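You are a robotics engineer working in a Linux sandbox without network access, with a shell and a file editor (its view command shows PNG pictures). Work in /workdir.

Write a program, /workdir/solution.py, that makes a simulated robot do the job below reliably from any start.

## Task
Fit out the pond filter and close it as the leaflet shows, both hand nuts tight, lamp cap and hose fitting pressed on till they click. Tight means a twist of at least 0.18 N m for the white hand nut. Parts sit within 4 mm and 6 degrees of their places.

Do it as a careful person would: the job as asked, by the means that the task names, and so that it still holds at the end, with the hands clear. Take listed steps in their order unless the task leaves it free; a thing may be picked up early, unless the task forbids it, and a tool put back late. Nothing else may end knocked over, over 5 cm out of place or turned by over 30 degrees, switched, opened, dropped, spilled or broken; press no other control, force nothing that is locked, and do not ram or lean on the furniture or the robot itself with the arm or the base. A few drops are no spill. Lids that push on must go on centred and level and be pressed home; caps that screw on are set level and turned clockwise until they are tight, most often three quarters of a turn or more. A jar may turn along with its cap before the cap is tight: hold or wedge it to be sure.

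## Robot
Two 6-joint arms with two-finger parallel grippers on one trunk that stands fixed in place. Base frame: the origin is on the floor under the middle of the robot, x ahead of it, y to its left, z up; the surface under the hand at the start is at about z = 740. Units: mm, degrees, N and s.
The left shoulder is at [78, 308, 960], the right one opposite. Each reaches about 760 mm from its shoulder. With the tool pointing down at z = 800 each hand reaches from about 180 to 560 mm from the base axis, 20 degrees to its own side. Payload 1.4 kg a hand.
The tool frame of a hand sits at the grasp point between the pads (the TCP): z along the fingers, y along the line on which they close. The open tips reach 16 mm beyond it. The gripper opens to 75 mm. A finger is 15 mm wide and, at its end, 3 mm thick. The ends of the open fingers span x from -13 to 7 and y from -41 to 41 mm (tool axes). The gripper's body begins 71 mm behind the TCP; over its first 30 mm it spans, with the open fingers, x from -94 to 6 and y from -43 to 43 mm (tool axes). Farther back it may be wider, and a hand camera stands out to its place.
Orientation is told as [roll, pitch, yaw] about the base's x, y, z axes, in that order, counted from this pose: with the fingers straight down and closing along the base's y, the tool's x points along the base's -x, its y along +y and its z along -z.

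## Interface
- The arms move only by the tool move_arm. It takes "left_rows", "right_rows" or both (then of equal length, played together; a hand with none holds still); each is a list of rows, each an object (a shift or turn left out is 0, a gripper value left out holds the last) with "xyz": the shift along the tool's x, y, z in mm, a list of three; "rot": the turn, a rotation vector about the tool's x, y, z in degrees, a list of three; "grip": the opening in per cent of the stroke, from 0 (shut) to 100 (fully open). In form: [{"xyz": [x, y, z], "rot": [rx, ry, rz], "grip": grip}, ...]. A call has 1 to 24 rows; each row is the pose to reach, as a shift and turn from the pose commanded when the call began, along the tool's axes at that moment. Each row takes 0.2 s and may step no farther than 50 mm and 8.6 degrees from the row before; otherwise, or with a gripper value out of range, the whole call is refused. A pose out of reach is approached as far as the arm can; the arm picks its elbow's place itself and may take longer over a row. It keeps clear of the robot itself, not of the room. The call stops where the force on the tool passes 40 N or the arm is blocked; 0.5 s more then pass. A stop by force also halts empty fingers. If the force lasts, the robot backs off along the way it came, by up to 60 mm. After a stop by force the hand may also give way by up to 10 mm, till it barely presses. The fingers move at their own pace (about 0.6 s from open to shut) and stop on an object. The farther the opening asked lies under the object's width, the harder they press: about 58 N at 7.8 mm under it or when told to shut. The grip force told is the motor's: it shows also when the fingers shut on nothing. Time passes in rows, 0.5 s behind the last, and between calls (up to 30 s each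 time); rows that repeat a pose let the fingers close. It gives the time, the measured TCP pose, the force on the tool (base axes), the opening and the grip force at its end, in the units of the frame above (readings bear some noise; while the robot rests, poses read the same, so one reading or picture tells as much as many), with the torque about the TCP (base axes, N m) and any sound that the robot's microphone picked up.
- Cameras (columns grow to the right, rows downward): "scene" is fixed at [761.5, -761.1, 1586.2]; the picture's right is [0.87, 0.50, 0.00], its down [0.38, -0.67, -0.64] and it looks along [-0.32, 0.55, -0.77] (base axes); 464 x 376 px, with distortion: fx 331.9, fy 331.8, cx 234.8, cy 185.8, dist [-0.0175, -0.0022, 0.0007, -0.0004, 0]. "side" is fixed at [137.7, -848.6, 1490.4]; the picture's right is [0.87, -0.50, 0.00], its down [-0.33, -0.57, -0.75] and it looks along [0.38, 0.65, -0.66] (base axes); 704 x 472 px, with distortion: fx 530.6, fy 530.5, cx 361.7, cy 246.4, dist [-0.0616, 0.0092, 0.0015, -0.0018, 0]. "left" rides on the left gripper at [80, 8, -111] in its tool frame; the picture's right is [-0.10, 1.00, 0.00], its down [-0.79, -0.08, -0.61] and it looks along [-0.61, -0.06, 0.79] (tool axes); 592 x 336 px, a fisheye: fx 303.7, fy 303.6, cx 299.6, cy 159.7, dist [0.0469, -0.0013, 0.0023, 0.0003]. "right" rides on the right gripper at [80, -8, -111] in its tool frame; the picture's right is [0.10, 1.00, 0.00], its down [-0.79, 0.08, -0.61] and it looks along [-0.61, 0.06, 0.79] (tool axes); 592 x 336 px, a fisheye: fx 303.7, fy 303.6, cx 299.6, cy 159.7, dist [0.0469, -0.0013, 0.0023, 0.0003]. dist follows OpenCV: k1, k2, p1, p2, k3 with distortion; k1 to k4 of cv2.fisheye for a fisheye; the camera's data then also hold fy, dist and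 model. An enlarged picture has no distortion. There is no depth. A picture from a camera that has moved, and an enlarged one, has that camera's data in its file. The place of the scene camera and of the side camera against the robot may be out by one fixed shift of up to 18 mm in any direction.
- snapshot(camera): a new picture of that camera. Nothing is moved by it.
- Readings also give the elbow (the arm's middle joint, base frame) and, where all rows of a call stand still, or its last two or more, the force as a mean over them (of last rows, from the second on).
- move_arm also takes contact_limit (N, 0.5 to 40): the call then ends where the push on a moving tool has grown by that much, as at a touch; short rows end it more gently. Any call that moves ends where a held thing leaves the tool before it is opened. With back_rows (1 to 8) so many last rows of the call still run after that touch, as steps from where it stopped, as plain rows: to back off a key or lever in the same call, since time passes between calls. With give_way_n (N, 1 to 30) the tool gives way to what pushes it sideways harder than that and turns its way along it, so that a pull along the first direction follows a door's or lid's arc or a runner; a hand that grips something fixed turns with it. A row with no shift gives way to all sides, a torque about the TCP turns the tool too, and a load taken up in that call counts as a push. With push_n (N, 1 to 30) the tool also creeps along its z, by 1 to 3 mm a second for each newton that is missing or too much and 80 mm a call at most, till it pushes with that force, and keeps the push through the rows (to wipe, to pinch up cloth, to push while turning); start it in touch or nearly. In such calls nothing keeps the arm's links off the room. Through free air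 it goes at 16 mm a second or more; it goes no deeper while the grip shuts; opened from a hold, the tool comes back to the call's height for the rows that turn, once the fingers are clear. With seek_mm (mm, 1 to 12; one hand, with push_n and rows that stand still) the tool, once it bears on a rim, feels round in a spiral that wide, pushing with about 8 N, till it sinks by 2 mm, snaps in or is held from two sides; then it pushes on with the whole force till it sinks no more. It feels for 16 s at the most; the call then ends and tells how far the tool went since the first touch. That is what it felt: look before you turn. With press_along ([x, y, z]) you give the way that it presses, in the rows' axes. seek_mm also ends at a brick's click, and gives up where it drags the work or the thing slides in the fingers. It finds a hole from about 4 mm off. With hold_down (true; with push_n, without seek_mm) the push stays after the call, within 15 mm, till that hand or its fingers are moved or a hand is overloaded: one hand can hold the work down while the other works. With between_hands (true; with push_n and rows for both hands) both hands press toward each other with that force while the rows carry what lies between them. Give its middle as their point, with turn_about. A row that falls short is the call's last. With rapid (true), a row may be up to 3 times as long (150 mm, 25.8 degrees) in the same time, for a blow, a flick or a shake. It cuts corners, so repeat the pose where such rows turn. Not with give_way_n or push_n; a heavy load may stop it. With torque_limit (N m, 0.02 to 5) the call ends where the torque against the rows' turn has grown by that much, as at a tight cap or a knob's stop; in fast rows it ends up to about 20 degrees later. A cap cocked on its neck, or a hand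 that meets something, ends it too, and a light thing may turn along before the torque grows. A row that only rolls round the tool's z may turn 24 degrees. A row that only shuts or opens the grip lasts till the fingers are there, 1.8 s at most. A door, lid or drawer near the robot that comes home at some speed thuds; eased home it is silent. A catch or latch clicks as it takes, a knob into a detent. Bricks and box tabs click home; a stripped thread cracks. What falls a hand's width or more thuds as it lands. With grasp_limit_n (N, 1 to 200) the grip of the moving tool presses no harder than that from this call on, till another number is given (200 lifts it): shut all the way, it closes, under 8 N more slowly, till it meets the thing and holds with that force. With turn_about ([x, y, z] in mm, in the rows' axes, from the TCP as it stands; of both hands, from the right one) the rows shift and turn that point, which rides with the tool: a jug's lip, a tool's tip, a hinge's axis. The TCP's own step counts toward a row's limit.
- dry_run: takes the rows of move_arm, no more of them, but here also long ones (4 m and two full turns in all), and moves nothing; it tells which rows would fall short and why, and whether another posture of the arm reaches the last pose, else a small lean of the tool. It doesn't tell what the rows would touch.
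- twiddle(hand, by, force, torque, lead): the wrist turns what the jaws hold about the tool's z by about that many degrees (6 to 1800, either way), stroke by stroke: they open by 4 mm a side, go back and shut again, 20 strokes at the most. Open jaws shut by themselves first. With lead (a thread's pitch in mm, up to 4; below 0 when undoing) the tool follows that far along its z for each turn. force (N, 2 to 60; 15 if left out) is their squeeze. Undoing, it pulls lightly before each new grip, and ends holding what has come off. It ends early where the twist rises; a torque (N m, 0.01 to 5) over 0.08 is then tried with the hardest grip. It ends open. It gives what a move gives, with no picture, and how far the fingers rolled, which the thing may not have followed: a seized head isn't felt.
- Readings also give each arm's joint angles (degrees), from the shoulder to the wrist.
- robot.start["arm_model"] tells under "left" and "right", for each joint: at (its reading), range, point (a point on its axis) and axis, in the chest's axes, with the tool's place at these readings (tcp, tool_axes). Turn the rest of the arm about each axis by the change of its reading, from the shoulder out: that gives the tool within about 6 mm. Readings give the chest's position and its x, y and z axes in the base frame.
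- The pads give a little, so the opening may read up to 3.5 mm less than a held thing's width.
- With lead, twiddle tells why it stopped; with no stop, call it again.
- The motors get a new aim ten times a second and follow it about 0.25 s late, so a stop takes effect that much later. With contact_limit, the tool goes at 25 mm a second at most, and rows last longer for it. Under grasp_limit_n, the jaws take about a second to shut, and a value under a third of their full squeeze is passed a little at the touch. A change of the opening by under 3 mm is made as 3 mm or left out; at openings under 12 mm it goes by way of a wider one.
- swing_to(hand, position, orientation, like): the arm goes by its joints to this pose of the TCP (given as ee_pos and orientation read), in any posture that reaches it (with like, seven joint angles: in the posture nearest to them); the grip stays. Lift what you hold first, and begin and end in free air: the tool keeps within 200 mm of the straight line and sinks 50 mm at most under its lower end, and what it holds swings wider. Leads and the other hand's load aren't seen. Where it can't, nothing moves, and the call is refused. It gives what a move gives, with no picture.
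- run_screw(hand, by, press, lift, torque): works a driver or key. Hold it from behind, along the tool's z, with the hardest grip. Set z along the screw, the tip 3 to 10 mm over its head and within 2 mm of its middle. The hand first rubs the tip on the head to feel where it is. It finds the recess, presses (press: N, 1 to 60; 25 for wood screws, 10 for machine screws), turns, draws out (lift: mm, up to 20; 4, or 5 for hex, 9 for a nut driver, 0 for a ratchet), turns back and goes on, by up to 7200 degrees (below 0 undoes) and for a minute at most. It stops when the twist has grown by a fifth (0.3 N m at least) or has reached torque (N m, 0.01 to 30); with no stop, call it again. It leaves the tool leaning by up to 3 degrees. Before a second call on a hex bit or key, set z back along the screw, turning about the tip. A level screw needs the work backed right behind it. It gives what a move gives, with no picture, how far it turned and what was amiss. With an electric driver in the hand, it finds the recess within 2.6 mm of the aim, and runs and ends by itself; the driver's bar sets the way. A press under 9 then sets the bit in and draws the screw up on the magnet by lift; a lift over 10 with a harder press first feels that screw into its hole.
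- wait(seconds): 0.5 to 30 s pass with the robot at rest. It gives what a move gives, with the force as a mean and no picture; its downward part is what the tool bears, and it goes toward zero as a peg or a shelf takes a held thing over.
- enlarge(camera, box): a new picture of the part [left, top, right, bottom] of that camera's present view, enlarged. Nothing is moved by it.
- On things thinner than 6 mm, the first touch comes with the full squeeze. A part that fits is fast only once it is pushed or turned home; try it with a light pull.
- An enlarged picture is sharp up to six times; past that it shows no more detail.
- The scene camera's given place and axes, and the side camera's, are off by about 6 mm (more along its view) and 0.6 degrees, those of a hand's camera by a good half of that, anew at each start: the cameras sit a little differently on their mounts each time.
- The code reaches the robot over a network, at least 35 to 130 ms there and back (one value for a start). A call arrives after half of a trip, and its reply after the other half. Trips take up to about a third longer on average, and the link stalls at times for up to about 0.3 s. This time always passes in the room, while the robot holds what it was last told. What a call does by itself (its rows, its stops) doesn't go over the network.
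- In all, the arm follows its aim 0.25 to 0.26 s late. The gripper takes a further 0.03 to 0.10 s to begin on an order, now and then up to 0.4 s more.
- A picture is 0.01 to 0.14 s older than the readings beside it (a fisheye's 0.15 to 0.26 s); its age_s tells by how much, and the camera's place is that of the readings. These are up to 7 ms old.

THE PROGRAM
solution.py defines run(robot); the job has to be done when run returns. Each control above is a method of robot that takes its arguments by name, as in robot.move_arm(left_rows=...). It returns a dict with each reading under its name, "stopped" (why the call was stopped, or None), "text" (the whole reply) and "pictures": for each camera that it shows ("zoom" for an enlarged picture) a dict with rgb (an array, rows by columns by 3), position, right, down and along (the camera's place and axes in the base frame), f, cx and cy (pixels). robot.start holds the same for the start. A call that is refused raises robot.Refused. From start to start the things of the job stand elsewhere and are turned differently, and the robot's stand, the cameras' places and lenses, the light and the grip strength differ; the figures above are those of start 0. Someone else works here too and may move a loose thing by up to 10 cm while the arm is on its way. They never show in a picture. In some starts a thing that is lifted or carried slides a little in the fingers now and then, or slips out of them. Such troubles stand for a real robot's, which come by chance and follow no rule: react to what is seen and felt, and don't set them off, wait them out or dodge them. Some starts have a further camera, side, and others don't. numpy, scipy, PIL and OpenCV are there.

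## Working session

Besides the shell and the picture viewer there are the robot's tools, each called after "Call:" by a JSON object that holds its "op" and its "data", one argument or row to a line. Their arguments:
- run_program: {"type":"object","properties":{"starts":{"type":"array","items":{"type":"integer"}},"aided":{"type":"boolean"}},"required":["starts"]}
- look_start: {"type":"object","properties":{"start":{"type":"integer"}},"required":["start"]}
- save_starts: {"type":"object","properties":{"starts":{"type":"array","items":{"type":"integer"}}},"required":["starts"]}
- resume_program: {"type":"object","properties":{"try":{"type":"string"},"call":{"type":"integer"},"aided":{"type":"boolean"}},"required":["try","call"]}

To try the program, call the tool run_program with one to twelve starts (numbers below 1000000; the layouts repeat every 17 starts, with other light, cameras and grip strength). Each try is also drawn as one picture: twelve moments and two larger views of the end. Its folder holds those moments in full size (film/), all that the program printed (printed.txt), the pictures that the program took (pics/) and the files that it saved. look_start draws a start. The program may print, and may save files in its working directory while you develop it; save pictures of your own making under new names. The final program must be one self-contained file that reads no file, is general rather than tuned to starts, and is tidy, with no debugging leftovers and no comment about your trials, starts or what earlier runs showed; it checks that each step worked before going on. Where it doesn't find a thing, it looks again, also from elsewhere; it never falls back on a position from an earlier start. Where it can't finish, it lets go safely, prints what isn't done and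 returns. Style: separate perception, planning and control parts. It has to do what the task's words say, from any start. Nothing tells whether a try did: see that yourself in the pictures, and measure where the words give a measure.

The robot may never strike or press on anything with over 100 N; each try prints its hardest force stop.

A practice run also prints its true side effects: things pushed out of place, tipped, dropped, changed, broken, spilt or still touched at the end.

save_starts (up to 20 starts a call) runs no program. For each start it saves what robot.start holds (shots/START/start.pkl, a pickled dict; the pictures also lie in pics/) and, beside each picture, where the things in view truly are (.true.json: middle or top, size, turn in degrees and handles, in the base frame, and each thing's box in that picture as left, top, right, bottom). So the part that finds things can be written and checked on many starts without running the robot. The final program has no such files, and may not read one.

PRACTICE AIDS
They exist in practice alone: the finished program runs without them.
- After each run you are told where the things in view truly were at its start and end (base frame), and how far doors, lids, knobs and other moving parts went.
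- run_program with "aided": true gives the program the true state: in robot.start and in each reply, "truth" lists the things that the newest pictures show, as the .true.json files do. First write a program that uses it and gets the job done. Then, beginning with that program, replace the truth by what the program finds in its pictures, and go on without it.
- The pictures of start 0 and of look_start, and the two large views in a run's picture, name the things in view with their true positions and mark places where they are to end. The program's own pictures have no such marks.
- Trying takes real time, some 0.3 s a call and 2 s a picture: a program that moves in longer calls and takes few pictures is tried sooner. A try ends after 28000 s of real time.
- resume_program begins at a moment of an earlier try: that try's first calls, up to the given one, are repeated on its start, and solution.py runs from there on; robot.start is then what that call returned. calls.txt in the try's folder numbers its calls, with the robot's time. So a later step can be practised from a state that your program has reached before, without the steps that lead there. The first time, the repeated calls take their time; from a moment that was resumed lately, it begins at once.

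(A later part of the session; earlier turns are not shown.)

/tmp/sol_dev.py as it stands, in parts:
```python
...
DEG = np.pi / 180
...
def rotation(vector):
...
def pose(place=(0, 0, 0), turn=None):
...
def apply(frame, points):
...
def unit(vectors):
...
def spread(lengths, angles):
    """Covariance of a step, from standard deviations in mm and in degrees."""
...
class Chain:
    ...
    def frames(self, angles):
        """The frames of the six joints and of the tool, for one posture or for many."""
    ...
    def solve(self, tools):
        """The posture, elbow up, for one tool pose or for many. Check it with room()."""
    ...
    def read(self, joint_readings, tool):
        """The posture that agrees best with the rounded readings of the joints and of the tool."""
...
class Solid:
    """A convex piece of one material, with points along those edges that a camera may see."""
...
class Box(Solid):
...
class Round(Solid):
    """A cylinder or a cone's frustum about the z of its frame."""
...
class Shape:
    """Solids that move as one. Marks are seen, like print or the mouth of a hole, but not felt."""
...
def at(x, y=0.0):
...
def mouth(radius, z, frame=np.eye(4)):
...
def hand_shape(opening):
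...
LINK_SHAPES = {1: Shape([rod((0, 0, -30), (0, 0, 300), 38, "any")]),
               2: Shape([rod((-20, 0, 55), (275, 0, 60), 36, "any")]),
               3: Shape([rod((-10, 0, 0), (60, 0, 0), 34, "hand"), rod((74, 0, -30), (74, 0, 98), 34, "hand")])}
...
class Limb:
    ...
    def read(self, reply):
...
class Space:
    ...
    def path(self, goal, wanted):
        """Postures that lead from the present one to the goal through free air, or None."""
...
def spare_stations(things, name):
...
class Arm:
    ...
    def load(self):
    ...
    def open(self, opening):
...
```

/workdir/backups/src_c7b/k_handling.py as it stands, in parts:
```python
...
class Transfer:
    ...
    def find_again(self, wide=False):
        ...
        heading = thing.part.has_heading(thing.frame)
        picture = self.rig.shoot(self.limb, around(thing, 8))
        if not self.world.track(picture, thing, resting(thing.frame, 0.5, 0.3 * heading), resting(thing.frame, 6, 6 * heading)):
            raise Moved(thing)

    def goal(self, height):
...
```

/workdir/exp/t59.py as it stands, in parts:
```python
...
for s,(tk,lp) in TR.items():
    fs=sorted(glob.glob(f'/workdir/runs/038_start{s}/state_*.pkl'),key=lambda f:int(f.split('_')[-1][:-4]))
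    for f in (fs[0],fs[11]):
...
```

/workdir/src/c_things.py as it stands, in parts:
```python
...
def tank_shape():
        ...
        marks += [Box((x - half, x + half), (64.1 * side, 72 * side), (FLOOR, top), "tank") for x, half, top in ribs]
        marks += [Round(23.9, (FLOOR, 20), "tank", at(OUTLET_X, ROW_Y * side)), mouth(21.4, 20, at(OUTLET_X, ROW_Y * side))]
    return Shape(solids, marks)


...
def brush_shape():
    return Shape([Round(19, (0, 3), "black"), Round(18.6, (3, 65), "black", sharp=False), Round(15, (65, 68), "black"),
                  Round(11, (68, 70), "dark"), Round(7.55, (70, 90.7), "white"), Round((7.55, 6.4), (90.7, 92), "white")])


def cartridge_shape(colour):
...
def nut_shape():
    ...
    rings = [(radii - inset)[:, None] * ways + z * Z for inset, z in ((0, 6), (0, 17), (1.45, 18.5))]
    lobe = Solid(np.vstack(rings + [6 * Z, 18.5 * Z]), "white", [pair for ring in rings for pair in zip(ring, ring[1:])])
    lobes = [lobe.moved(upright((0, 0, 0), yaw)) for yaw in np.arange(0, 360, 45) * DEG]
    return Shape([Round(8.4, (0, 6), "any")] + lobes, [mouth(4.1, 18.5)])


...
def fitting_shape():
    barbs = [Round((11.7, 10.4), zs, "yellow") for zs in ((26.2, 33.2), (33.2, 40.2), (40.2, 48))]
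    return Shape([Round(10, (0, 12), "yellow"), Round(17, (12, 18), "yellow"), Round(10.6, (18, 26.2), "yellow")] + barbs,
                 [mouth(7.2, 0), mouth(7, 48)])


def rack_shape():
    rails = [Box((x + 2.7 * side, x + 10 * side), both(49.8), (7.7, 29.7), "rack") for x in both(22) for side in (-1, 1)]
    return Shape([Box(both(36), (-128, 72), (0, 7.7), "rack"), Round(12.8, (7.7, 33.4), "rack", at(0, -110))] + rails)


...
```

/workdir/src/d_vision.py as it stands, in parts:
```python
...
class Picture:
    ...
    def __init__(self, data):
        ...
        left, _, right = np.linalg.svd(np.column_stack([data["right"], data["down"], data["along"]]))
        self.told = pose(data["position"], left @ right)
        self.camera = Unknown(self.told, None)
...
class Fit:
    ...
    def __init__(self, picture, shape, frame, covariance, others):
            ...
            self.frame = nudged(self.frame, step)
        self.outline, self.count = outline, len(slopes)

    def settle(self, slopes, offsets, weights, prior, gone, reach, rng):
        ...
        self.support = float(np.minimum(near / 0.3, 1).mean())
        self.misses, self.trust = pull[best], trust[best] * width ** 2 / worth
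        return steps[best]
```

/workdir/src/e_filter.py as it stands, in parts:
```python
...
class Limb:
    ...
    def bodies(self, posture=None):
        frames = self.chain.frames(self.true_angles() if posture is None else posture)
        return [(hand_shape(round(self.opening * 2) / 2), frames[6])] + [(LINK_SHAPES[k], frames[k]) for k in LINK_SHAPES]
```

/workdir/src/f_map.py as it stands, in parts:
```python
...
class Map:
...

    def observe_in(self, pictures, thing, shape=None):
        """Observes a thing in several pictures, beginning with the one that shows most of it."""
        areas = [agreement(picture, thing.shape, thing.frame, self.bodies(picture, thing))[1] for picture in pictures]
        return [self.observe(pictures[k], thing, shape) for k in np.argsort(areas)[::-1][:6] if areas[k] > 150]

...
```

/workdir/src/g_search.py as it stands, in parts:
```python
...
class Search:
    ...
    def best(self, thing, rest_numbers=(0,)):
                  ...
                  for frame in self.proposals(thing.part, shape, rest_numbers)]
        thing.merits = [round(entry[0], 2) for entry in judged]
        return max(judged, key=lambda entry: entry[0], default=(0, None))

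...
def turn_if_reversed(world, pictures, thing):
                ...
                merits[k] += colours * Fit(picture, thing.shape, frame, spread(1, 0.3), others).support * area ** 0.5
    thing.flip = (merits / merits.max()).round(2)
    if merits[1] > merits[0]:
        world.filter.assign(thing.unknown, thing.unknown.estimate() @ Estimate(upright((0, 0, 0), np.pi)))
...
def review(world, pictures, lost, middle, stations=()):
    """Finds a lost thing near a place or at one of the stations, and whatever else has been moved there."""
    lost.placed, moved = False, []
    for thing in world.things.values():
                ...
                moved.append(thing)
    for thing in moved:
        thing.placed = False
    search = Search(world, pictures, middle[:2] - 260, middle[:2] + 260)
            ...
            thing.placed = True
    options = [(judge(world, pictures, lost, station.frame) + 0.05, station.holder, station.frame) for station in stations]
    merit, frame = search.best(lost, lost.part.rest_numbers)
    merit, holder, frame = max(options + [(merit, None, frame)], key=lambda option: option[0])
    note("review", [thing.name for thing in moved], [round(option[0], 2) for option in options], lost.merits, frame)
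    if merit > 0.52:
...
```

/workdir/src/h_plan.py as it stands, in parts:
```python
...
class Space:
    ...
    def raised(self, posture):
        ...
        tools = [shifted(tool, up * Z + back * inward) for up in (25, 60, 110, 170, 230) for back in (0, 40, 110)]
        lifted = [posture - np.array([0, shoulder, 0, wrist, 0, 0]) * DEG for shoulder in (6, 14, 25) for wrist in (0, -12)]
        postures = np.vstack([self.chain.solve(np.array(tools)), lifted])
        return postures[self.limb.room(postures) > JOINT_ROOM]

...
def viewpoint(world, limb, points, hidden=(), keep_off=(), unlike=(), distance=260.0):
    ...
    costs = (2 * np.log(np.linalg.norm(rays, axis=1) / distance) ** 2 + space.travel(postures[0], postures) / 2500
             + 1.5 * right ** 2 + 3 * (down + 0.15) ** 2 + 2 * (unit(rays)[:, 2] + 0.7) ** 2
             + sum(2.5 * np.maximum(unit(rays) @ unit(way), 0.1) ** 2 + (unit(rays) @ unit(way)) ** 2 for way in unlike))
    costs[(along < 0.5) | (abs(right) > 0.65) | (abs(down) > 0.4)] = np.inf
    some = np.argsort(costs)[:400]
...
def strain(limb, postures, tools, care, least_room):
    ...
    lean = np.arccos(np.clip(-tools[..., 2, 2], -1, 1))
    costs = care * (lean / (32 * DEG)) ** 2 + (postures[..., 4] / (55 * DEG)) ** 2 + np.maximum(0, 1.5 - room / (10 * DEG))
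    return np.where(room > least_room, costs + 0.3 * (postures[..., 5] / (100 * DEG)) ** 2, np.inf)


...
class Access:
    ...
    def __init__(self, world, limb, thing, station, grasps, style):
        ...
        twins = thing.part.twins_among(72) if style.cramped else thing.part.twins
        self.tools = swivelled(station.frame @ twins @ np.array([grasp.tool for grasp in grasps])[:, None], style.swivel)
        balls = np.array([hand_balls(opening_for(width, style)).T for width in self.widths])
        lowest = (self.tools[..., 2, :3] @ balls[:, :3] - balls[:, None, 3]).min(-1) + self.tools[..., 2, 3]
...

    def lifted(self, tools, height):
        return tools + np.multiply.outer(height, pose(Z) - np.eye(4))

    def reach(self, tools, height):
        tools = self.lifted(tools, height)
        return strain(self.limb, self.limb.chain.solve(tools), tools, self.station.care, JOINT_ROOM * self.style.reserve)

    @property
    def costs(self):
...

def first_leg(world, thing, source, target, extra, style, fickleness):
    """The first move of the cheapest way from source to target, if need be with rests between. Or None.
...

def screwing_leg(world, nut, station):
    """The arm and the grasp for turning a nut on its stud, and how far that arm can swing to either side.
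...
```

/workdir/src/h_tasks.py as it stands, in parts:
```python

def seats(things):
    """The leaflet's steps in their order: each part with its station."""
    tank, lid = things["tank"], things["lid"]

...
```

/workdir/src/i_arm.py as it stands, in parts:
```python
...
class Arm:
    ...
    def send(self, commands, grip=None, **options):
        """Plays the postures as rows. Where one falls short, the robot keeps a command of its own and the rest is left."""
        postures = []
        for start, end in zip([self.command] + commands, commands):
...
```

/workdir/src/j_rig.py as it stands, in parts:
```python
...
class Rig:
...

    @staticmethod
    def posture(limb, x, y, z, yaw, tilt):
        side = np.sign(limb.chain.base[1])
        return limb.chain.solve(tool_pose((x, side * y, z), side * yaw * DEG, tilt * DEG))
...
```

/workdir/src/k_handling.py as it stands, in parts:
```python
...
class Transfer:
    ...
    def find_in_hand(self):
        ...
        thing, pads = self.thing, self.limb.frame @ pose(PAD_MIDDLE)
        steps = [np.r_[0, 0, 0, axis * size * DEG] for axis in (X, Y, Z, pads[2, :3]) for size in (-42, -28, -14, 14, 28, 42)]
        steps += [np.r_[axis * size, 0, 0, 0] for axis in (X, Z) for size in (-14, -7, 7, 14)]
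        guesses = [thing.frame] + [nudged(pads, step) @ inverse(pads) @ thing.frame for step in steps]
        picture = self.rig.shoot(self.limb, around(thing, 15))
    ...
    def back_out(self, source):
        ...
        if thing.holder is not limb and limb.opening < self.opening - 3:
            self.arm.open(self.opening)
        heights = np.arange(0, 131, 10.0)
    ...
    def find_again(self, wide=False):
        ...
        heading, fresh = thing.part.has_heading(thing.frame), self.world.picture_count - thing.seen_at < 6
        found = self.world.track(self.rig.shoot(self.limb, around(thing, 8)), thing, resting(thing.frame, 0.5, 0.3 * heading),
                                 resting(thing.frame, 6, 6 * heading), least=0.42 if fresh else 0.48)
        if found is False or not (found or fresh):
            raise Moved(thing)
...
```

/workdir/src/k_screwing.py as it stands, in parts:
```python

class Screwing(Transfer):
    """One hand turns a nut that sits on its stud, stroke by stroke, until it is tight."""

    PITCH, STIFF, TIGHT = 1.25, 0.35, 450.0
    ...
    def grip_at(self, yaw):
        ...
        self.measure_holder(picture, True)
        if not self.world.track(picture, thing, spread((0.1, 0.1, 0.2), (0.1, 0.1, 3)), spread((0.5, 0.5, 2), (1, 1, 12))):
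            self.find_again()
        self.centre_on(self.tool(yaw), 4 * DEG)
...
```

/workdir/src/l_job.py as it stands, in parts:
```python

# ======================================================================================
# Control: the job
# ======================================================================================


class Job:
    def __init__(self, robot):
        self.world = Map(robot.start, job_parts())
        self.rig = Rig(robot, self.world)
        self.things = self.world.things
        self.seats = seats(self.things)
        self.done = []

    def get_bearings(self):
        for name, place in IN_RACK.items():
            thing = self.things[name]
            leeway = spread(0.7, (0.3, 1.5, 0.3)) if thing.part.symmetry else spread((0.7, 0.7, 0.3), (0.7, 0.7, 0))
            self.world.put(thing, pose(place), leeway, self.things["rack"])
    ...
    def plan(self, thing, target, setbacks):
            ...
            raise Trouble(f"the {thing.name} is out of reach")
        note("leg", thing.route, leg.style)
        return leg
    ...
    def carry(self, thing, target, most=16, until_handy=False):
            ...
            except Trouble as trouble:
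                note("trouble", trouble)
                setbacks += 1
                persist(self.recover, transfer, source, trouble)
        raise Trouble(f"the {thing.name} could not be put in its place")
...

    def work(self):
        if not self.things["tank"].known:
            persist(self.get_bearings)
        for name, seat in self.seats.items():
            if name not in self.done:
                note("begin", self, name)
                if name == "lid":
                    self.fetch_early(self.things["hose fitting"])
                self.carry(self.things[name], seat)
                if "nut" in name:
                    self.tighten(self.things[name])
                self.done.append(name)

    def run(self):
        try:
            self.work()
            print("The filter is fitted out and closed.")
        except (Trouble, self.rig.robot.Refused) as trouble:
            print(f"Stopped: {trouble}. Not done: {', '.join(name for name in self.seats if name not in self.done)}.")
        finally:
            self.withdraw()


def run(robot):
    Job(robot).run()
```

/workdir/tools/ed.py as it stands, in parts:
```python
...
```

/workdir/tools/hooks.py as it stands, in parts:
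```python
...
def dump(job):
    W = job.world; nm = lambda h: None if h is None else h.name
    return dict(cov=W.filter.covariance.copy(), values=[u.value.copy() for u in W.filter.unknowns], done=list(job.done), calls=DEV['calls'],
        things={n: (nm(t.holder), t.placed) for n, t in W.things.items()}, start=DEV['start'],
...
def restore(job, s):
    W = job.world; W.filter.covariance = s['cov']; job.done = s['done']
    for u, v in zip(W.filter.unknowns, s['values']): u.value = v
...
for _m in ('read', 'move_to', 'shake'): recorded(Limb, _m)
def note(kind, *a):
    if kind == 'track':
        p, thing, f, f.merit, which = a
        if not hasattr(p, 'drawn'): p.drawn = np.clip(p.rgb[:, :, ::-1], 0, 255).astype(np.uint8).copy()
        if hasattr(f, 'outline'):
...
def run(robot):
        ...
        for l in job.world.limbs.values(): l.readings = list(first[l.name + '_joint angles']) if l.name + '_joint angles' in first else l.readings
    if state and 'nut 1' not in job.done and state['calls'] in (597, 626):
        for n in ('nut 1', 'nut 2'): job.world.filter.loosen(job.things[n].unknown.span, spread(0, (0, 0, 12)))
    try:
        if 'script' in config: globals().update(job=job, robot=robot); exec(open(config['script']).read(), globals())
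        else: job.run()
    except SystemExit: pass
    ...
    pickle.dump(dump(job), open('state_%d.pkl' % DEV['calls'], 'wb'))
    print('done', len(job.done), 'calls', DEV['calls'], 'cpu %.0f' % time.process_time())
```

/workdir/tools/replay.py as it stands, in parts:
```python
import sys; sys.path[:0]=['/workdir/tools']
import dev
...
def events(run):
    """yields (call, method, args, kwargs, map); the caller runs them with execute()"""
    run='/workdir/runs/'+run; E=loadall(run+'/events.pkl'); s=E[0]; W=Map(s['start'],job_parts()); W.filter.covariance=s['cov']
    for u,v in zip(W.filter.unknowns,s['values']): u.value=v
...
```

View /workdir/view/m.png

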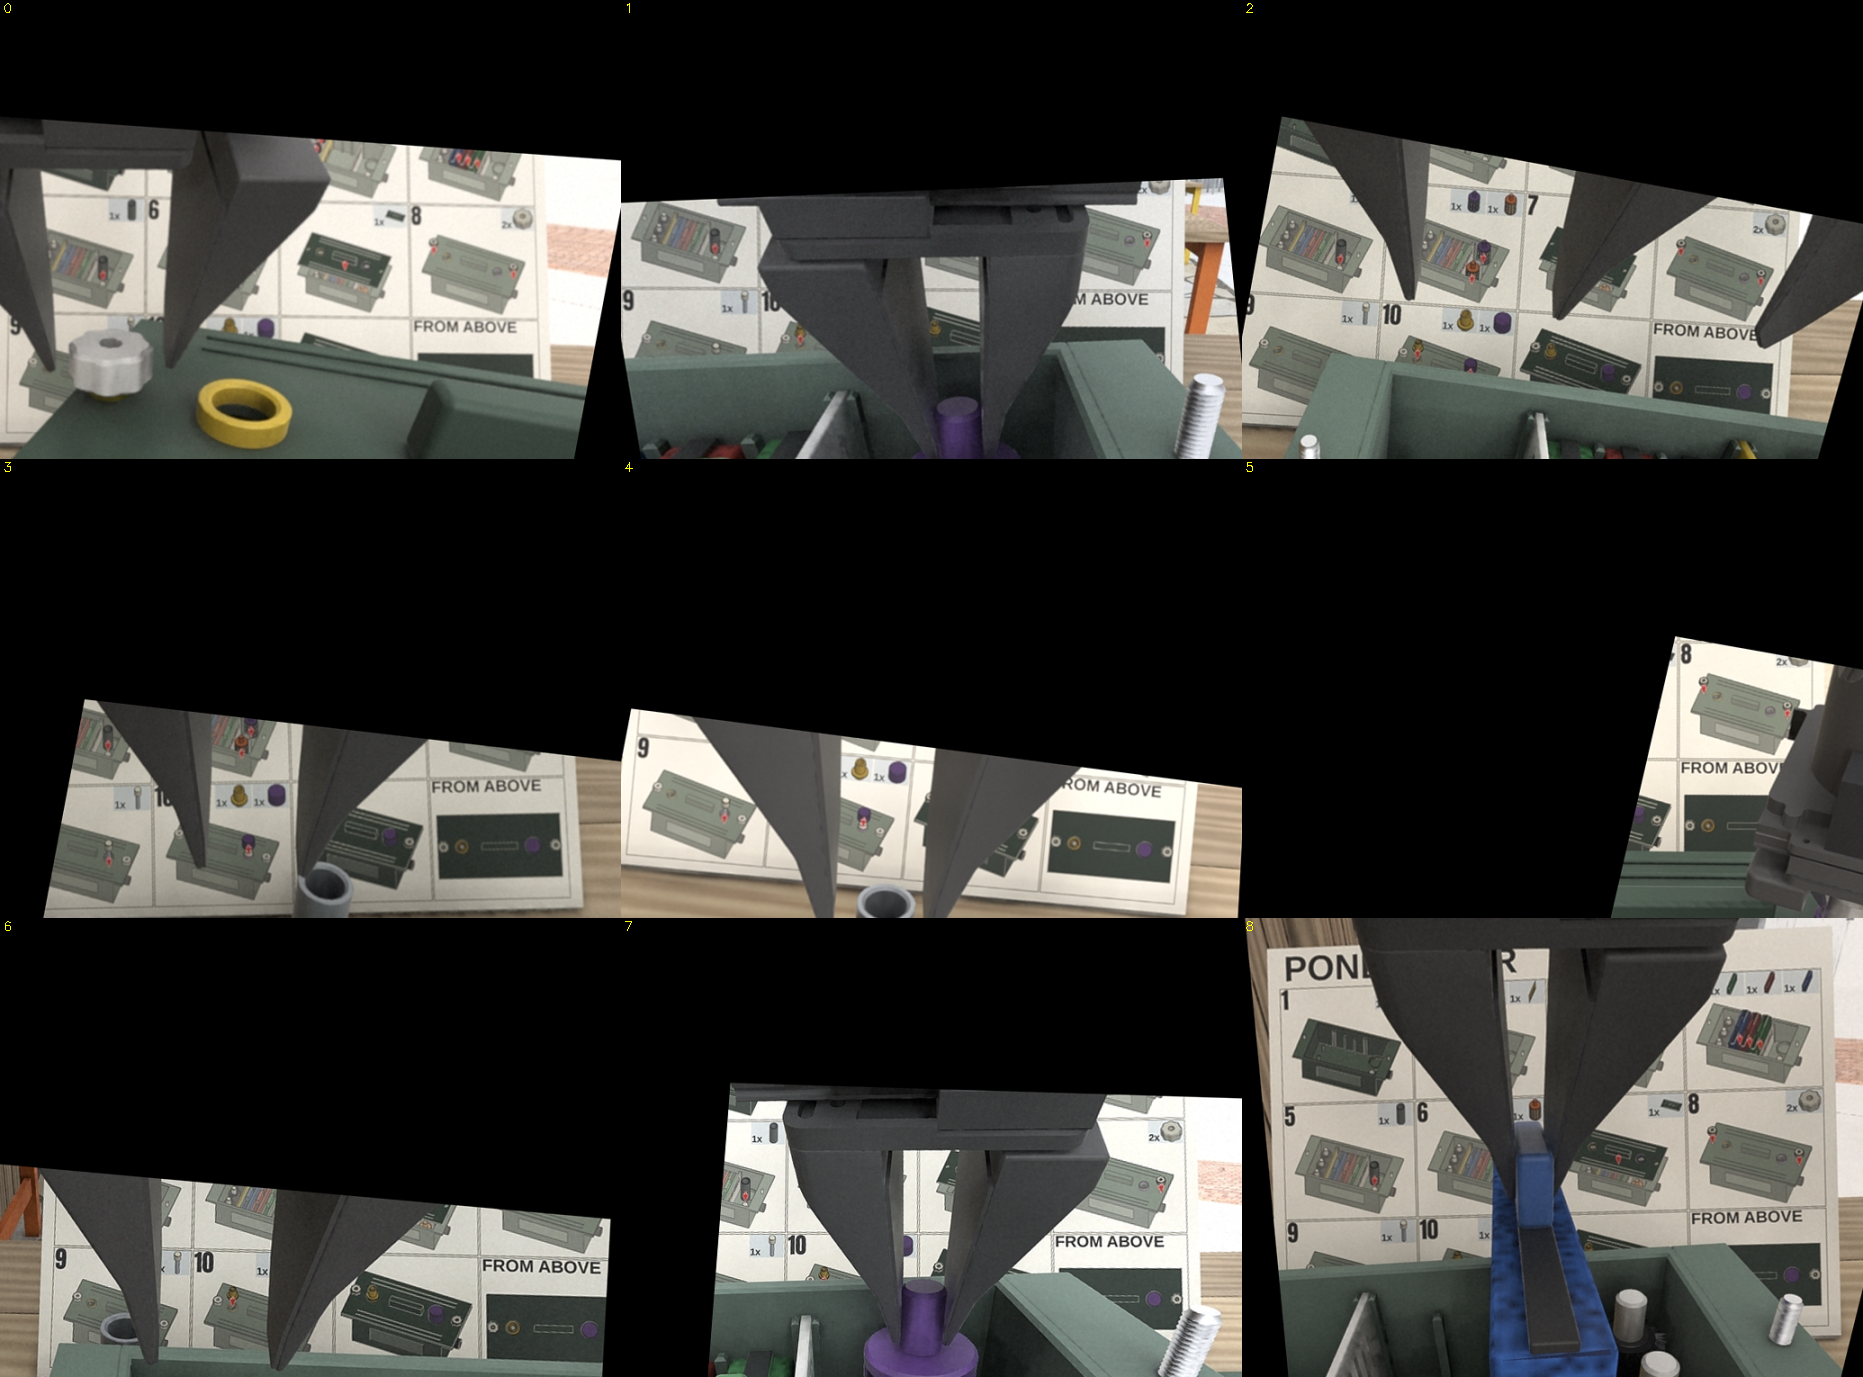

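```bash
cd /workdir; cat > exp/t63.py <<'EOF'
import sys,glob,json; sys.path[:0]=['/workdir/tools']
from replay import *
RUNS='038_start51 032_start35 032_start36 032_start37 038_start55 038_start39 030_start23 038_start41 038_start59 030_start26 038_start61 030_start28 038_start63 030_start30 032_start48 038_start32 038_start33'.split()
board=pose((0,0,3),rotation(Y*30*DEG)); ims=[]
for run in RUNS:
    d='/workdir/runs/'+run
    f=sorted(glob.glob(d+'/state_*.pkl'),key=lambda f:int(f.split('_')[-1][:-4]))[1]
    s=pickle.load(open(f,'rb')); L=s['values'][4+list(s['things']).index('leaflet')]@board
    cams=[(j,json.load(open(j))) for j in sorted(glob.glob(d+'/pics/*_zoom.json'))]
    row=[]
    for yc,zc in ((50,225),(-150,225),(50,140)):
        u,v=np.meshgrid(np.linspace(yc+65,yc-65,195),np.linspace(zc+55,zc-55,165)); P=apply(L,np.stack([0*u,u,v],-1))
        best=(0,None)
        for j,c in cams:
            R=np.array([c['right'],c['down'],c['along']])
            loc=(P[::15,::15]-c['position'])@R.T; px=loc[...,:2]/np.maximum(loc[...,2:],1)*c['f']+(c['cx'],c['cy'])
            if not (((px>0)&(px<592)).all(-1)&(loc[...,2]>30)).mean()>0.8: continue
            im=cv2.remap(cv2.imread(j[:-4]+'png'),px.astype('f4'),None,cv2.INTER_LINEAR).min(2)
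            sc=(im>130).mean()**3*min(np.median(np.linalg.norm(np.diff(px,axis=a),axis=2)) for a in (0,1))
            if sc>best[0]: best=(sc,j,c,R)
        if best[1] is None: row.append(np.zeros((165,195,3),np.uint8)); continue
        _,j,c,R=best; loc=(P-c['position'])@R.T; px=(loc[...,:2]/np.maximum(loc[...,2:],1)*c['f']+(c['cx'],c['cy'])).astype('f4')
        row.append(cv2.remap(cv2.imread(j[:-4]+'png'),px,None,cv2.INTER_CUBIC))
    ims.append(np.hstack(row))
mont(ims,3,1.0,'view/m.png')
EOF
python3 exp/t63.py
```

```text
(no output)
```

View /workdir/view/m.png

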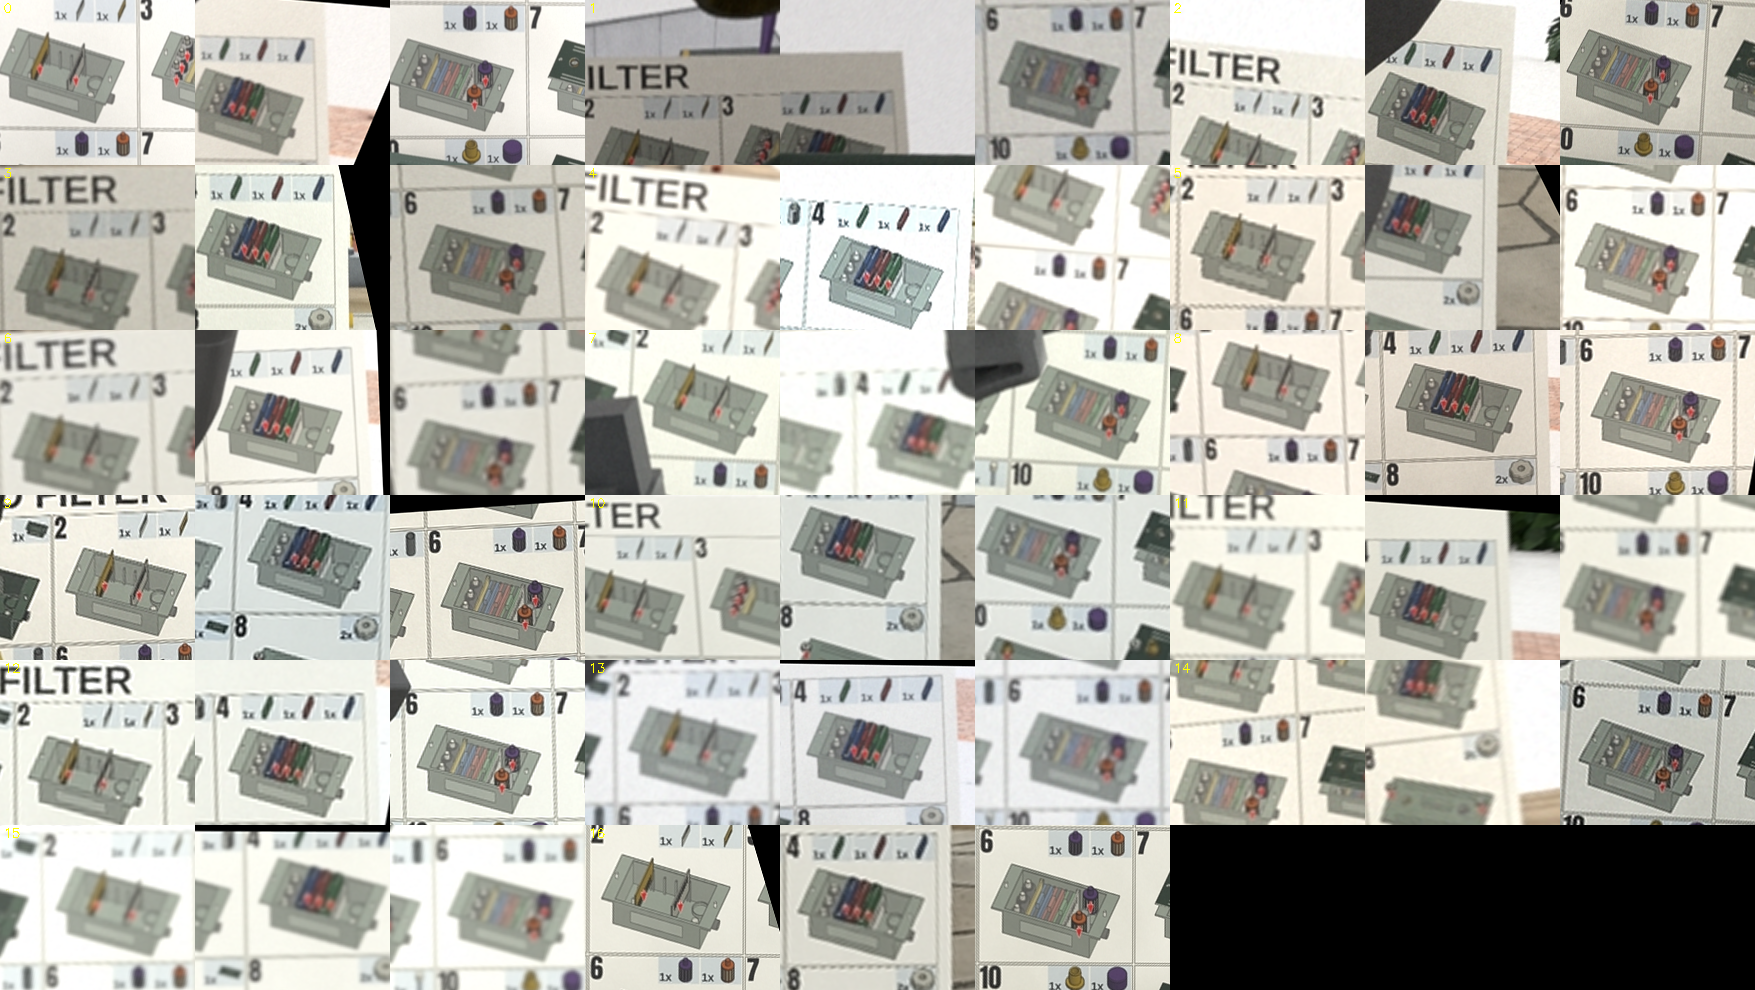

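```bash
cd /workdir; sed -n '1,3p;1195,1215p' runs/038_start32/calls.txt | cut -c1-220; grep -n "snap\|click" runs/038_start32/calls.txt | head -3 | cut -c1-200; awk 'length>120{print FILENAME":"FNR": "length}' src/*.py; python3 -m pyflakes --version; python3 -m flake8 --version; grep -n "note(" src/*.py | wc -l
```

```text
1 0.9 s swing_to
2 3.1 s move_arm
3 3.2 s enlarge
1195 2641.9 s enlarge
1196 2644.0 s move_arm
1197 2644.1 s enlarge
1198 2644.4 s enlarge
1199 2646.5 s move_arm
1200 2648.3 s move_arm
1201 2650.5 s move_arm
1202 2652.6 s move_arm
1203 2654.3 s move_arm
1204 2655.9 s move_arm
1205 2657.5 s move_arm
1206 2659.1 s move_arm
1207 2660.2 s move_arm
1208 2661.2 s move_arm
1209 2662.5 s move_arm
1210 2664.7 s move_arm
1211 2664.8 s enlarge
1212 2665.3 s enlarge
1213 2671.6 s move_arm
1214 2672.8 s move_arm
1215 2672.9 s enlarge
src/c_things.py:25: 124
src/c_things.py:52: 122
src/c_things.py:72: 121
src/c_things.py:83: 122
src/c_things.py:88: 121
src/e_filter.py:145: 122
src/g_search.py:215: 126
src/g_search.py:224: 123
src/h_plan.py:96: 124
src/h_plan.py:133: 121
src/h_plan.py:204: 123
src/h_plan.py:227: 121
src/h_plan.py:241: 121
src/h_plan.py:330: 124
src/h_plan.py:332: 123
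src/h_plan.py:347: 123
src/h_plan.py:353: 121
src/i_arm.py:121: 123
src/k_handling.py:62: 126
src/k_handling.py:95: 126
src/k_screwing.py:35: 123
20
python3.13: No module named pyflakes
python3.13: No module named flake8
```

```bash
cd /workdir; cp -r src backups/src_c11a; cat exp/t22.py | head -20; python3 - <<'EOF'
import sys; sys.path.insert(0,'tools')
from ed import *
sub('c_things.py','''        marks += [Round(23.9, (FLOOR, 20), "tank", at(OUTLET_X, ROW_Y * side)), mouth(21.4, 20, at(OUTLET_X, ROW_Y * side))]
''','''        socket = at(OUTLET_X, ROW_Y * side)
        marks += [Round(23.9, (FLOOR, 20), "tank", socket), mouth(21.4, 20, socket)]
''')
sub('c_things.py','''    return Shape([Round(19, (0, 3), "black"), Round(18.6, (3, 65), "black", sharp=False), Round(15, (65, 68), "black"),
                  Round(11, (68, 70), "dark"), Round(7.55, (70, 90.7), "white"), Round((7.55, 6.4), (90.7, 92), "white")])
''','''    return Shape([Round(19, (0, 3), "black"), Round(18.6, (3, 65), "black", sharp=False),
                  Round(15, (65, 68), "black"), Round(11, (68, 70), "dark"),
                  Round(7.55, (70, 90.7), "white"), Round((7.55, 6.4), (90.7, 92), "white")])
''')
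sub('c_things.py','''    lobe = Solid(np.vstack(rings + [6 * Z, 18.5 * Z]), "white", [pair for ring in rings for pair in zip(ring, ring[1:])])
''','''    lines = [pair for ring in rings for pair in zip(ring, ring[1:])]
    lobe = Solid(np.vstack(rings + [6 * Z, 18.5 * Z]), "white", lines)
''')
sub('c_things.py','''    return Shape([Round(10, (0, 12), "yellow"), Round(17, (12, 18), "yellow"), Round(10.6, (18, 26.2), "yellow")] + barbs,
                 [mouth(7.2, 0), mouth(7, 48)])
''','''    body = [Round(10, (0, 12), "yellow"), Round(17, (12, 18), "yellow"), Round(10.6, (18, 26.2), "yellow")]
    return Shape(body + barbs, [mouth(7.2, 0), mouth(7, 48)])
''')
sub('c_things.py','''    rails = [Box((x + 2.7 * side, x + 10 * side), both(49.8), (7.7, 29.7), "rack") for x in both(22) for side in (-1, 1)]
''','''    rails = [Box((x + 2.7 * side, x + 10 * side), both(49.8), (7.7, 29.7), "rack")
             for x in both(22) for side in (-1, 1)]
''')
sub('e_filter.py','''        return [(hand_shape(round(self.opening * 2) / 2), frames[6])] + [(LINK_SHAPES[k], frames[k]) for k in LINK_SHAPES]
''','''        links = [(shape, frames[joint]) for joint, shape in LINK_SHAPES.items()]
        return [(hand_shape(round(self.opening * 2) / 2), frames[6])] + links
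''')
sub('f_map.py','''    def observe_in(self, pictures, thing, shape=None):
        """Observes a thing in several pictures, beginning with the one that shows most of it."""
        areas = [agreement(picture, thing.shape, thing.frame, self.bodies(picture, thing))[1] for picture in pictures]
''','''    def areas(self, pictures, thing):
        """How many pixels of each picture should show the thing."""
        return [agreement(picture, thing.shape, thing.frame, self.bodies(picture, thing))[1] for picture in pictures]

    def observe_in(self, pictures, thing, shape=None):
        """Observes a thing in several pictures, beginning with the one that shows most of it."""
        areas = self.areas(pictures, thing)
''')
between('g_search.py','    lost.placed, moved = False, []','    for thing in moved:\n        thing.placed = False','''    lost.placed = False
    if not pictures:
        return False
    moved = [thing for thing in world.things.values()
             if thing.known and not thing.holder and thing.name != "table"
             and max(world.areas(pictures, thing)) > 12 * thing.shape.radius + 200
             and judge(world, pictures, thing, thing.frame) < 0.42]
''')
sub('g_search.py','''    options = [(judge(world, pictures, lost, station.frame) + 0.05, station.holder, station.frame) for station in stations]
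''','''    options = [(judge(world, pictures, lost, station.frame) + 0.05, station.holder, station.frame)
               for station in stations]
''')
sub('g_search.py','''        thing.merits = [round(entry[0], 2) for entry in judged]
''','''        note("merits", thing.name, [round(float(entry[0]), 2) for entry in judged])
''')
sub('g_search.py','''[round(option[0], 2) for option in options], lost.merits, frame)''','''[round(float(option[0]), 2) for option in options], merit, None if frame is None else frame[:3, 2:].T.ravel())''')
sub('g_search.py','''    thing.flip = (merits / merits.max()).round(2)
''','')
sub('h_plan.py','''        lifted = [posture - np.array([0, shoulder, 0, wrist, 0, 0]) * DEG for shoulder in (6, 14, 25) for wrist in (0, -12)]
''','''        lifted = [posture - np.array([0, shoulder, 0, wrist, 0, 0]) * DEG
                  for shoulder in (6, 14, 25) for wrist in (0, -12)]
''')
sub('h_plan.py','''             + 1.5 * right ** 2 + 3 * (down + 0.15) ** 2 + 2 * (unit(rays)[:, 2] + 0.7) ** 2
             + sum(2.5 * np.maximum(unit(rays) @ unit(way), 0.1) ** 2 + (unit(rays) @ unit(way)) ** 2 for way in unlike))
''','''             + 1.5 * right ** 2 + 3 * (down + 0.15) ** 2 + 2 * (unit(rays)[:, 2] + 0.7) ** 2)
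    for way in unlike:
        cosines = unit(rays) @ unit(way)
        costs += 2.5 * np.maximum(cosines, 0.1) ** 2 + cosines ** 2
''')
sub('h_plan.py','''    costs = care * (lean / (32 * DEG)) ** 2 + (postures[..., 4] / (55 * DEG)) ** 2 + np.maximum(0, 1.5 - room / (10 * DEG))
    return np.where(room > least_room, costs + 0.3 * (postures[..., 5] / (100 * DEG)) ** 2, np.inf)
''','''    costs = (care * (lean / (32 * DEG)) ** 2 + np.maximum(0, 1.5 - room / (10 * DEG))
             + (postures[..., 4] / (55 * DEG)) ** 2 + 0.3 * (postures[..., 5] / (100 * DEG)) ** 2)
    return np.where(room > least_room, costs, np.inf)
''')
sub('h_plan.py','''        self.tools = swivelled(station.frame @ twins @ np.array([grasp.tool for grasp in grasps])[:, None], style.swivel)
''','''        tools = np.array([grasp.tool for grasp in grasps])
        self.tools = swivelled(station.frame @ twins @ tools[:, None], style.swivel)
''')
sub('h_plan.py','''    def lifted(self, tools, height):
''','''    @staticmethod
    def lifted(tools, height):
''')
sub('h_plan.py','''        tools = self.lifted(tools, height)
        return strain(self.limb, self.limb.chain.solve(tools), tools, self.station.care, JOINT_ROOM * self.style.reserve)
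''','''        tools = self.lifted(tools, height)
        postures = self.limb.chain.solve(tools)
        return strain(self.limb, postures, tools, self.station.care, JOINT_ROOM * self.style.reserve)
''')
between('h_plan.py','def first_leg(','def screwing_leg(','''class Ways:
    """The ways on which a thing can get from a source to a target, if need be with rests and new grasps between."""

    def __init__(self, world, thing, source, target, style):
        self.world, self.thing, self.style = world, thing, style
        self.limbs, self.grasps = list(world.limbs.values()), grasps_of(thing.part, style.cramped)
        self.stations, self.accesses = [], []
        if thing.holder in self.limbs:
            self.grasps = [grasp_on(thing)] + self.grasps
        self.add([source, target])
        for access in self.accesses[0] if thing.holder in self.limbs else ():
            access.checked, access.all_costs[:] = True, np.inf
            access.all_costs[0, 0] = 0 if access.limb is thing.holder else np.inf

    def add(self, stations):
        for station in stations:
            style = SNUG if self.style.cramped and self.stations else self.style
            self.stations.append(station)
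            self.accesses.append([Access(self.world, limb, self.thing, station, self.grasps, style)
                                  for limb in self.limbs])

    def cheapest(self, fickleness):
        """The cost of the cheapest way and its first move. Grasps are checked only when a way needs them.

        Fickleness adds chance to the costs, so that a way that has failed is not tried again and again.
        """
        count, own_costs = len(self.grasps), np.tile([grasp.cost + 5.0 for grasp in self.grasps], len(self.limbs))
        for _ in range(200):
            costs = np.array([np.concatenate([access.costs for access in row]) for row in self.accesses])
            costs += np.random.default_rng(fickleness).uniform(0, 2 * fickleness, costs.shape)
            legs = np.array([(costs + row + own_costs).min(1) for row in costs])
            if self.style.cramped and self.stations[1].gates:
                legs[0, 1] = np.inf
            route = cheapest_route(legs)
            if route is None:
                break
            pairs = list(zip(route, route[1:]))
            choices = [(costs[a] + costs[b] + own_costs).argmin() for a, b in pairs]
            needed = [self.accesses[k][choice // count] for choice, pair in zip(choices, pairs) for k in pair]
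            if all(access.checked for access in needed):
                first, number = needed[0], choices[0] % count
                leg = Leg(first.limb, self.grasps[number], first.tool(number), self.stations[route[1]], self.style)
                note("route", [(self.limbs[c // count].name, self.stations[k].frame[:3, 3].round().tolist(), round(np.degrees(np.arccos(-self.accesses[k][c // count].tool(c % count)[2, 2])))) for c, k in zip(choices, route[1:])], legs[route[:-1], route[1:]].sum())
                return legs[route[:-1], route[1:]].sum(), leg
            for access in needed:
                if not access.checked:
                    access.check()
        return np.inf, None


def styles_for(world, thing, source, setbacks):
    """The styles in which a hand may get at a thing, the roomiest first."""
    yield from (ROOMY, SNUG)
    if not (source.holder or thing.holder):
        rng = np.random.default_rng(setbacks)
        costs = {style: bother(world, thing, source, style) + rng.uniform(0, setbacks) for style in CRAMPED}
        yield from sorted((style for style in CRAMPED if costs[style] < np.inf), key=costs.get)[:5]


def next_leg(world, thing, source, target, setbacks=0):
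    """The first move toward the target, in the roomiest style that gets there. Or None."""
    lying, fickleness = source.frame[2, 2] < 0.9, max(0, setbacks - 1)
    rest_numbers = range(min(2, len(thing.shape.rests)) if lying else 1)
    for style in styles_for(world, thing, source, setbacks):
        ways = Ways(world, thing, source, target, style)
        cost, leg = ways.cheapest(fickleness)
        if cost >= 11:
            ways.add(spare_stations(world.things, thing.name) + free_spots(world, thing, rest_numbers))
            leg = ways.cheapest(fickleness)[1] or leg
        if leg:
            return leg
    return None


''')
sub('i_arm.py','''        """Plays the postures as rows. Where one falls short, the robot keeps a command of its own and the rest is left."""
''','''        """Plays the postures as rows. If one falls short, the robot keeps its own command, and the rest is left."""
''')
sub('k_handling.py','''        steps = [np.r_[0, 0, 0, axis * size * DEG] for axis in (X, Y, Z, pads[2, :3]) for size in (-42, -28, -14, 14, 28, 42)]
''','''        steps = [np.r_[0, 0, 0, axis * size * DEG]
                 for axis in (X, Y, Z, pads[2, :3]) for size in (-42, -28, -14, 14, 28, 42)]
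''')
sub('k_handling.py','''        found = self.world.track(self.rig.shoot(self.limb, around(thing, 8)), thing, resting(thing.frame, 0.5, 0.3 * heading),
                                 resting(thing.frame, 6, 6 * heading), least=0.42 if fresh else 0.48)
''','''        picture = self.rig.shoot(self.limb, around(thing, 8))
        usual, unusual = resting(thing.frame, 0.5, 0.3 * heading), resting(thing.frame, 6, 6 * heading)
        found = self.world.track(picture, thing, usual, unusual, least=0.42 if fresh else 0.48)
''')
sub('k_screwing.py','''        if not self.world.track(picture, thing, spread((0.1, 0.1, 0.2), (0.1, 0.1, 3)), spread((0.5, 0.5, 2), (1, 1, 12))):
''','''        usual, unusual = spread((0.1, 0.1, 0.2), (0.1, 0.1, 3)), spread((0.5, 0.5, 2), (1, 1, 12))
        if not self.world.track(picture, self.thing, usual, unusual):
''')
sub('k_screwing.py','''        thing = self.thing
        self.arm.open(self.opening)''','''        self.arm.open(self.opening)''')
sub('l_job.py','note("leg", thing.route, leg.style)','note("leg", leg.limb.name, leg.style)')
sub('l_job.py','''                note("trouble", trouble)
                setbacks += 1''','''                note("trouble", trouble)
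                print(f"Setback with the {thing.name}: {trouble}.")
                setbacks += 1''')
sub('l_job.py','''                note("trouble", trouble)
                persist(screwing''','''                note("trouble", trouble)
                print(f"Setback in tightening the {nut.name}: {trouble}.")
                persist(screwing''')
sub('d_vision.py','''        self.outline, self.count = outline, len(slopes)
''','''        self.count = len(slopes)
        note("fit", self, outline)
''')
sub('d_vision.py','''        self.misses, self.trust = pull[best], trust[best] * width ** 2 / worth
''','''        note("trust", self, trust[best] * width ** 2 / worth)
''')
sub('tools/hooks.py'.join(['/workdir/','']),'''def note(kind, *a):
    if kind == 'track':''','''def note(kind, *a):
    if kind == 'fit': a[0].outline = a[1]
    elif kind == 'trust': a[0].trust = a[1]
    elif kind == 'track':''')
EOF
cat tools/dev.py | sed -n 5,40p | cut -c1-200
```

```text
import sys; sys.path[:0]=['/workdir/tools']
from replay import *
def load(path):
    s=pickle.load(open(path,'rb')); W=Map(s['start'],job_parts()); W.filter.covariance=s['cov']
    for u,v in zip(W.filter.unknowns,s['values']): u.value=v
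    for n,(h,p) in s['things'].items(): W.things[n].holder=W.limbs.get(h) or W.things.get(h); W.things[n].placed=p
    for n,l in W.limbs.items(): l.angles,l.play,l.opening=s['limbs'][n]
    return W
if __name__=='__main__':
  for f in sys.argv[1:]:
    W=load('/workdir/runs/'+f); T=W.things['tank'].frame; print(f,T[:3,3],T[2,:2]/DEG)
    for n,t in W.things.items():
        if t.holder is W.things['tank']: print('  ',n,t.unknown.value[:3,3].round(1),end='')
    print()
def source(): return ''.join(open(f).read() for f in sorted(glob.glob('/workdir/src/*.py')))
import linecache
_s=source(); open('/tmp/sol_dev.py','w').write(_s)
def note(*a): pass
exec(compile(_s,'/tmp/sol_dev.py','exec'),globals())
np.set_printoptions(precision=2,suppress=True,linewidth=170)
def draw(pic,fits=(),outlines=(),scale=1,raw=False):
    im=np.clip((pic.raw if raw else pic.rgb)[:,:,::-1],0,255).astype(np.uint8).copy()
    im=cv2.resize(im,None,fx=scale,fy=scale,interpolation=cv2.INTER_CUBIC)
    for f in fits:
        if not hasattr(f,'outline'): continue
        for u,t in zip(f.outline.pixels(inverse(pic.frame)@f.frame),f.trust):
            cv2.circle(im,tuple(np.round(((u+.5)*scale-.5)*8).astype(int)),8,(0,255,0) if t>.5 else (0,0,255),-1,cv2.LINE_AA,3)
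    for o in outlines:
        for u in o.pixels(o.view): cv2.circle(im,tuple(np.round(((u+.5)*scale-.5)*8).astype(int)),6,(255,255,0),-1,cv2.LINE_AA,3)
    return im
def shape_of(name):
    c=name.split()[0]
    for k,f in (('tank',tank_shape),('lid',lid_shape),('brush',brush_shape),('standpipe',standpipe_shape),('lamp',lamp_shape),('nut',nut_shape)):
        if k in name: return f()
    if 'divider' in name: return divider_shape(c,(6,42) if c=='yellow' else (44,80))
    for k,f in (('pad',pad_shape),('cartridge',cartridge_shape)):
        if k in name: return f(c)
def truth_bodies(T):
    return {t['name']+str(i):(shape_of(t['name']),upright([*t['centre'][:2],t['foot_top_z'][0]],t['yaw']*DEG)) for i,t in enumerate(T)}
def replay(path,shapes):
    """yields (map, picture) for each enlarge of a Recorder log"""
    L=pickle.load(open(path,'rb')); W=Map(L[0][2],shapes)
    def gen():
        for name,k,r in L[1:]:
            if name=='enlarge': yield W.picture(W.limbs[k['camera']],r['pictures']['zoom'])
            elif 'left_ee_pos' in r:
                for n,l in W.limbs.items():
                    if n+'_rows' in k or k.get('hand')==n: l.read(r)
    return W,gen()
def aspic(p): return dict(rgb=np.clip(p.rgb,0,255).astype(np.uint8),position=p.frame[:3,3],right=p.frame[:3,0],down=p.frame[:3,1],along=p.frame[:3,2],f=p.focal,cx=p.middle[0],cy=p.middle[1])
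```

```bash
cd /workdir; python3 - <<'EOF'
import sys; sys.path.insert(0,'tools')
from ed import *
sub('l_job.py','''class Job:
    def __init__''','''class Job:
    """Works through the leaflet's steps, and gets over setbacks."""

    def __init__''')
sub('l_job.py','        self.done = []\n','        self.to_do = list(self.seats)\n')
between('l_job.py','    def work(self):','def run(robot):','''    def work(self):
        persist(self.get_bearings)
        for name in list(self.to_do):
            note("begin", self, name)
            if name == "lid":
                self.fetch_early(self.things["hose fitting"])
            self.carry(self.things[name], self.seats[name])
            if "nut" in name:
                self.tighten(self.things[name])
            self.to_do.remove(name)

    def run(self):
        try:
            self.work()
            print("The filter is fitted out and closed: both nuts are tight, and cap and fitting have clicked.")
        except (Trouble, self.rig.robot.Refused) as trouble:
            print(f"Stopped: {trouble}. Not done: {', '.join(self.to_do)}.")
        finally:
            self.withdraw()


''')
H='/workdir/tools/hooks.py'
sub(H,'done=list(job.done)','done=[n for n in job.seats if n not in job.to_do]')
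sub(H,"job.done = s['done']","job.to_do = [n for n in job.seats if n not in s['done']]; job.get_bearings = lambda: None")
between(H,"    if state and 'nut 1' not in job.done","    try:\n        if 'script'","")
sub(H,"len(job.done)","17 - len(job.to_do)")
sub('h_tasks.py','\n\ndef seats(things):','''

# ======================================================================================
# Planning: the leaflet's steps
# ======================================================================================


def seats(things):''')
sub('k_screwing.py','\n\nclass Screwing(','''

# ======================================================================================
# Control: turning a nut
# ======================================================================================


class Screwing(''')
EOF
cat > tools/final.py <<'EOF'
import glob,re,ast,sys,collections
s=''.join(open(f).read() for f in sorted(glob.glob('/workdir/src/*.py')))
s=re.sub(r'(?m)^ *note\(.*\n','',s)
assert 'note' not in s
t=ast.parse(s)
for i,l in enumerate(s.split('\n'),1):
    if len(l)>120: print('long',i,l[:60])
words=collections.Counter(re.findall(r'\w+',s))
for n in ast.walk(t):
    name=getattr(n,'name',None) if isinstance(n,(ast.FunctionDef,ast.ClassDef,ast.alias)) else n.id if isinstance(n,ast.Name) and isinstance(n.ctx,ast.Store) else n.attr if isinstance(n,ast.Attribute) and isinstance(n.ctx,ast.Store) else None
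    if name and words[name]==1 and not name.startswith('_'): print('unused',name)
for f in ast.walk(t):
    if isinstance(f,ast.FunctionDef):
        st={n.id for n in ast.walk(f) if isinstance(n,ast.Name) and isinstance(n.ctx,ast.Store)}|{a.arg for a in f.args.args}
        ld={n.id for n in ast.walk(f) if isinstance(n,ast.Name) and isinstance(n.ctx,ast.Load)}
        if st-ld-{'_','self'}: print('unused local',f.name,st-ld-{'_','self'})
loads={n.attr for n in ast.walk(t) if isinstance(n,ast.Attribute) and isinstance(n.ctx,ast.Load)}
print('write-only attrs',{n.attr for n in ast.walk(t) if isinstance(n,ast.Attribute) and isinstance(n.ctx,ast.Store)}-loads)
import builtins
defined={n.id for n in ast.walk(t) if isinstance(n,ast.Name) and isinstance(n.ctx,ast.Store)}|{getattr(n,'name',None) for n in ast.walk(t)}|{n.arg for n in ast.walk(t) if isinstance(n,ast.arg)}|set(dir(builtins))|{'np'}
print('undefined',{n.id for n in ast.walk(t) if isinstance(n,ast.Name)}-defined)
open(sys.argv[1] if len(sys.argv)>1 else '/tmp/final.py','w').write(s); print(len(s.split('\n')),'lines')
EOF
python3 tools/final.py
cat > exp/t64.py <<'EOF'
import sys,glob,pickle,time
def env(d):
    g={'note':lambda *a:None,'__name__':'x'}; exec(''.join(open(f).read() for f in sorted(glob.glob(d+'/*.py'))),g); return g
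def load(g,path):
    s=pickle.load(open(path,'rb')); W=g['Map'](s['start'],g['job_parts']()); W.filter.covariance=s['cov']
    for u,v in zip(W.filter.unknowns,s['values']): u.value=v
    for n,(h,p) in s['things'].items(): W.things[n].holder=W.limbs.get(h) or W.things.get(h); W.things[n].placed=p
    for n,l in W.limbs.items(): l.angles,l.play,l.opening=s['limbs'][n]
    return W,s
G=[env('/workdir/backups/src_c11a'),env('/workdir/src')]
for run in sys.argv[1:]:
    fs=sorted(glob.glob('/workdir/runs/'+run+'/state_*.pkl'),key=lambda f:int(f.split('_')[-1][:-4]))
    for k in (0,5,11,12,15):
        out=[]
        for g in G:
            W,s=load(g,fs[k]); S=g['seats'](W.things); n=list(S)[k]; t=W.things[n]
            leg=g['next_leg'](W,t,g['Station'](t.holder,t.unknown.value),S[n],2*(k==15))
            out.append(None if leg is None else (leg.limb.name,leg.tool.round(3).tolist(),leg.destination.frame.round(3).tolist(),tuple(leg.style)))
        print(run,n,out[0]==out[1],out[0] is not None,flush=True)
EOF
(python3 exp/t64.py 038_start32 038_start59 & python3 exp/t64.py 038_start63 038_start39; wait) | awk '{print $(NF-1),$NF}' | sort | uniq -c
```

```text
unused numpy
unused project
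unused HAND
unused local edges {'eye'}
write-only attrs set()
undefined set()
2756 lines
     20 True True
```

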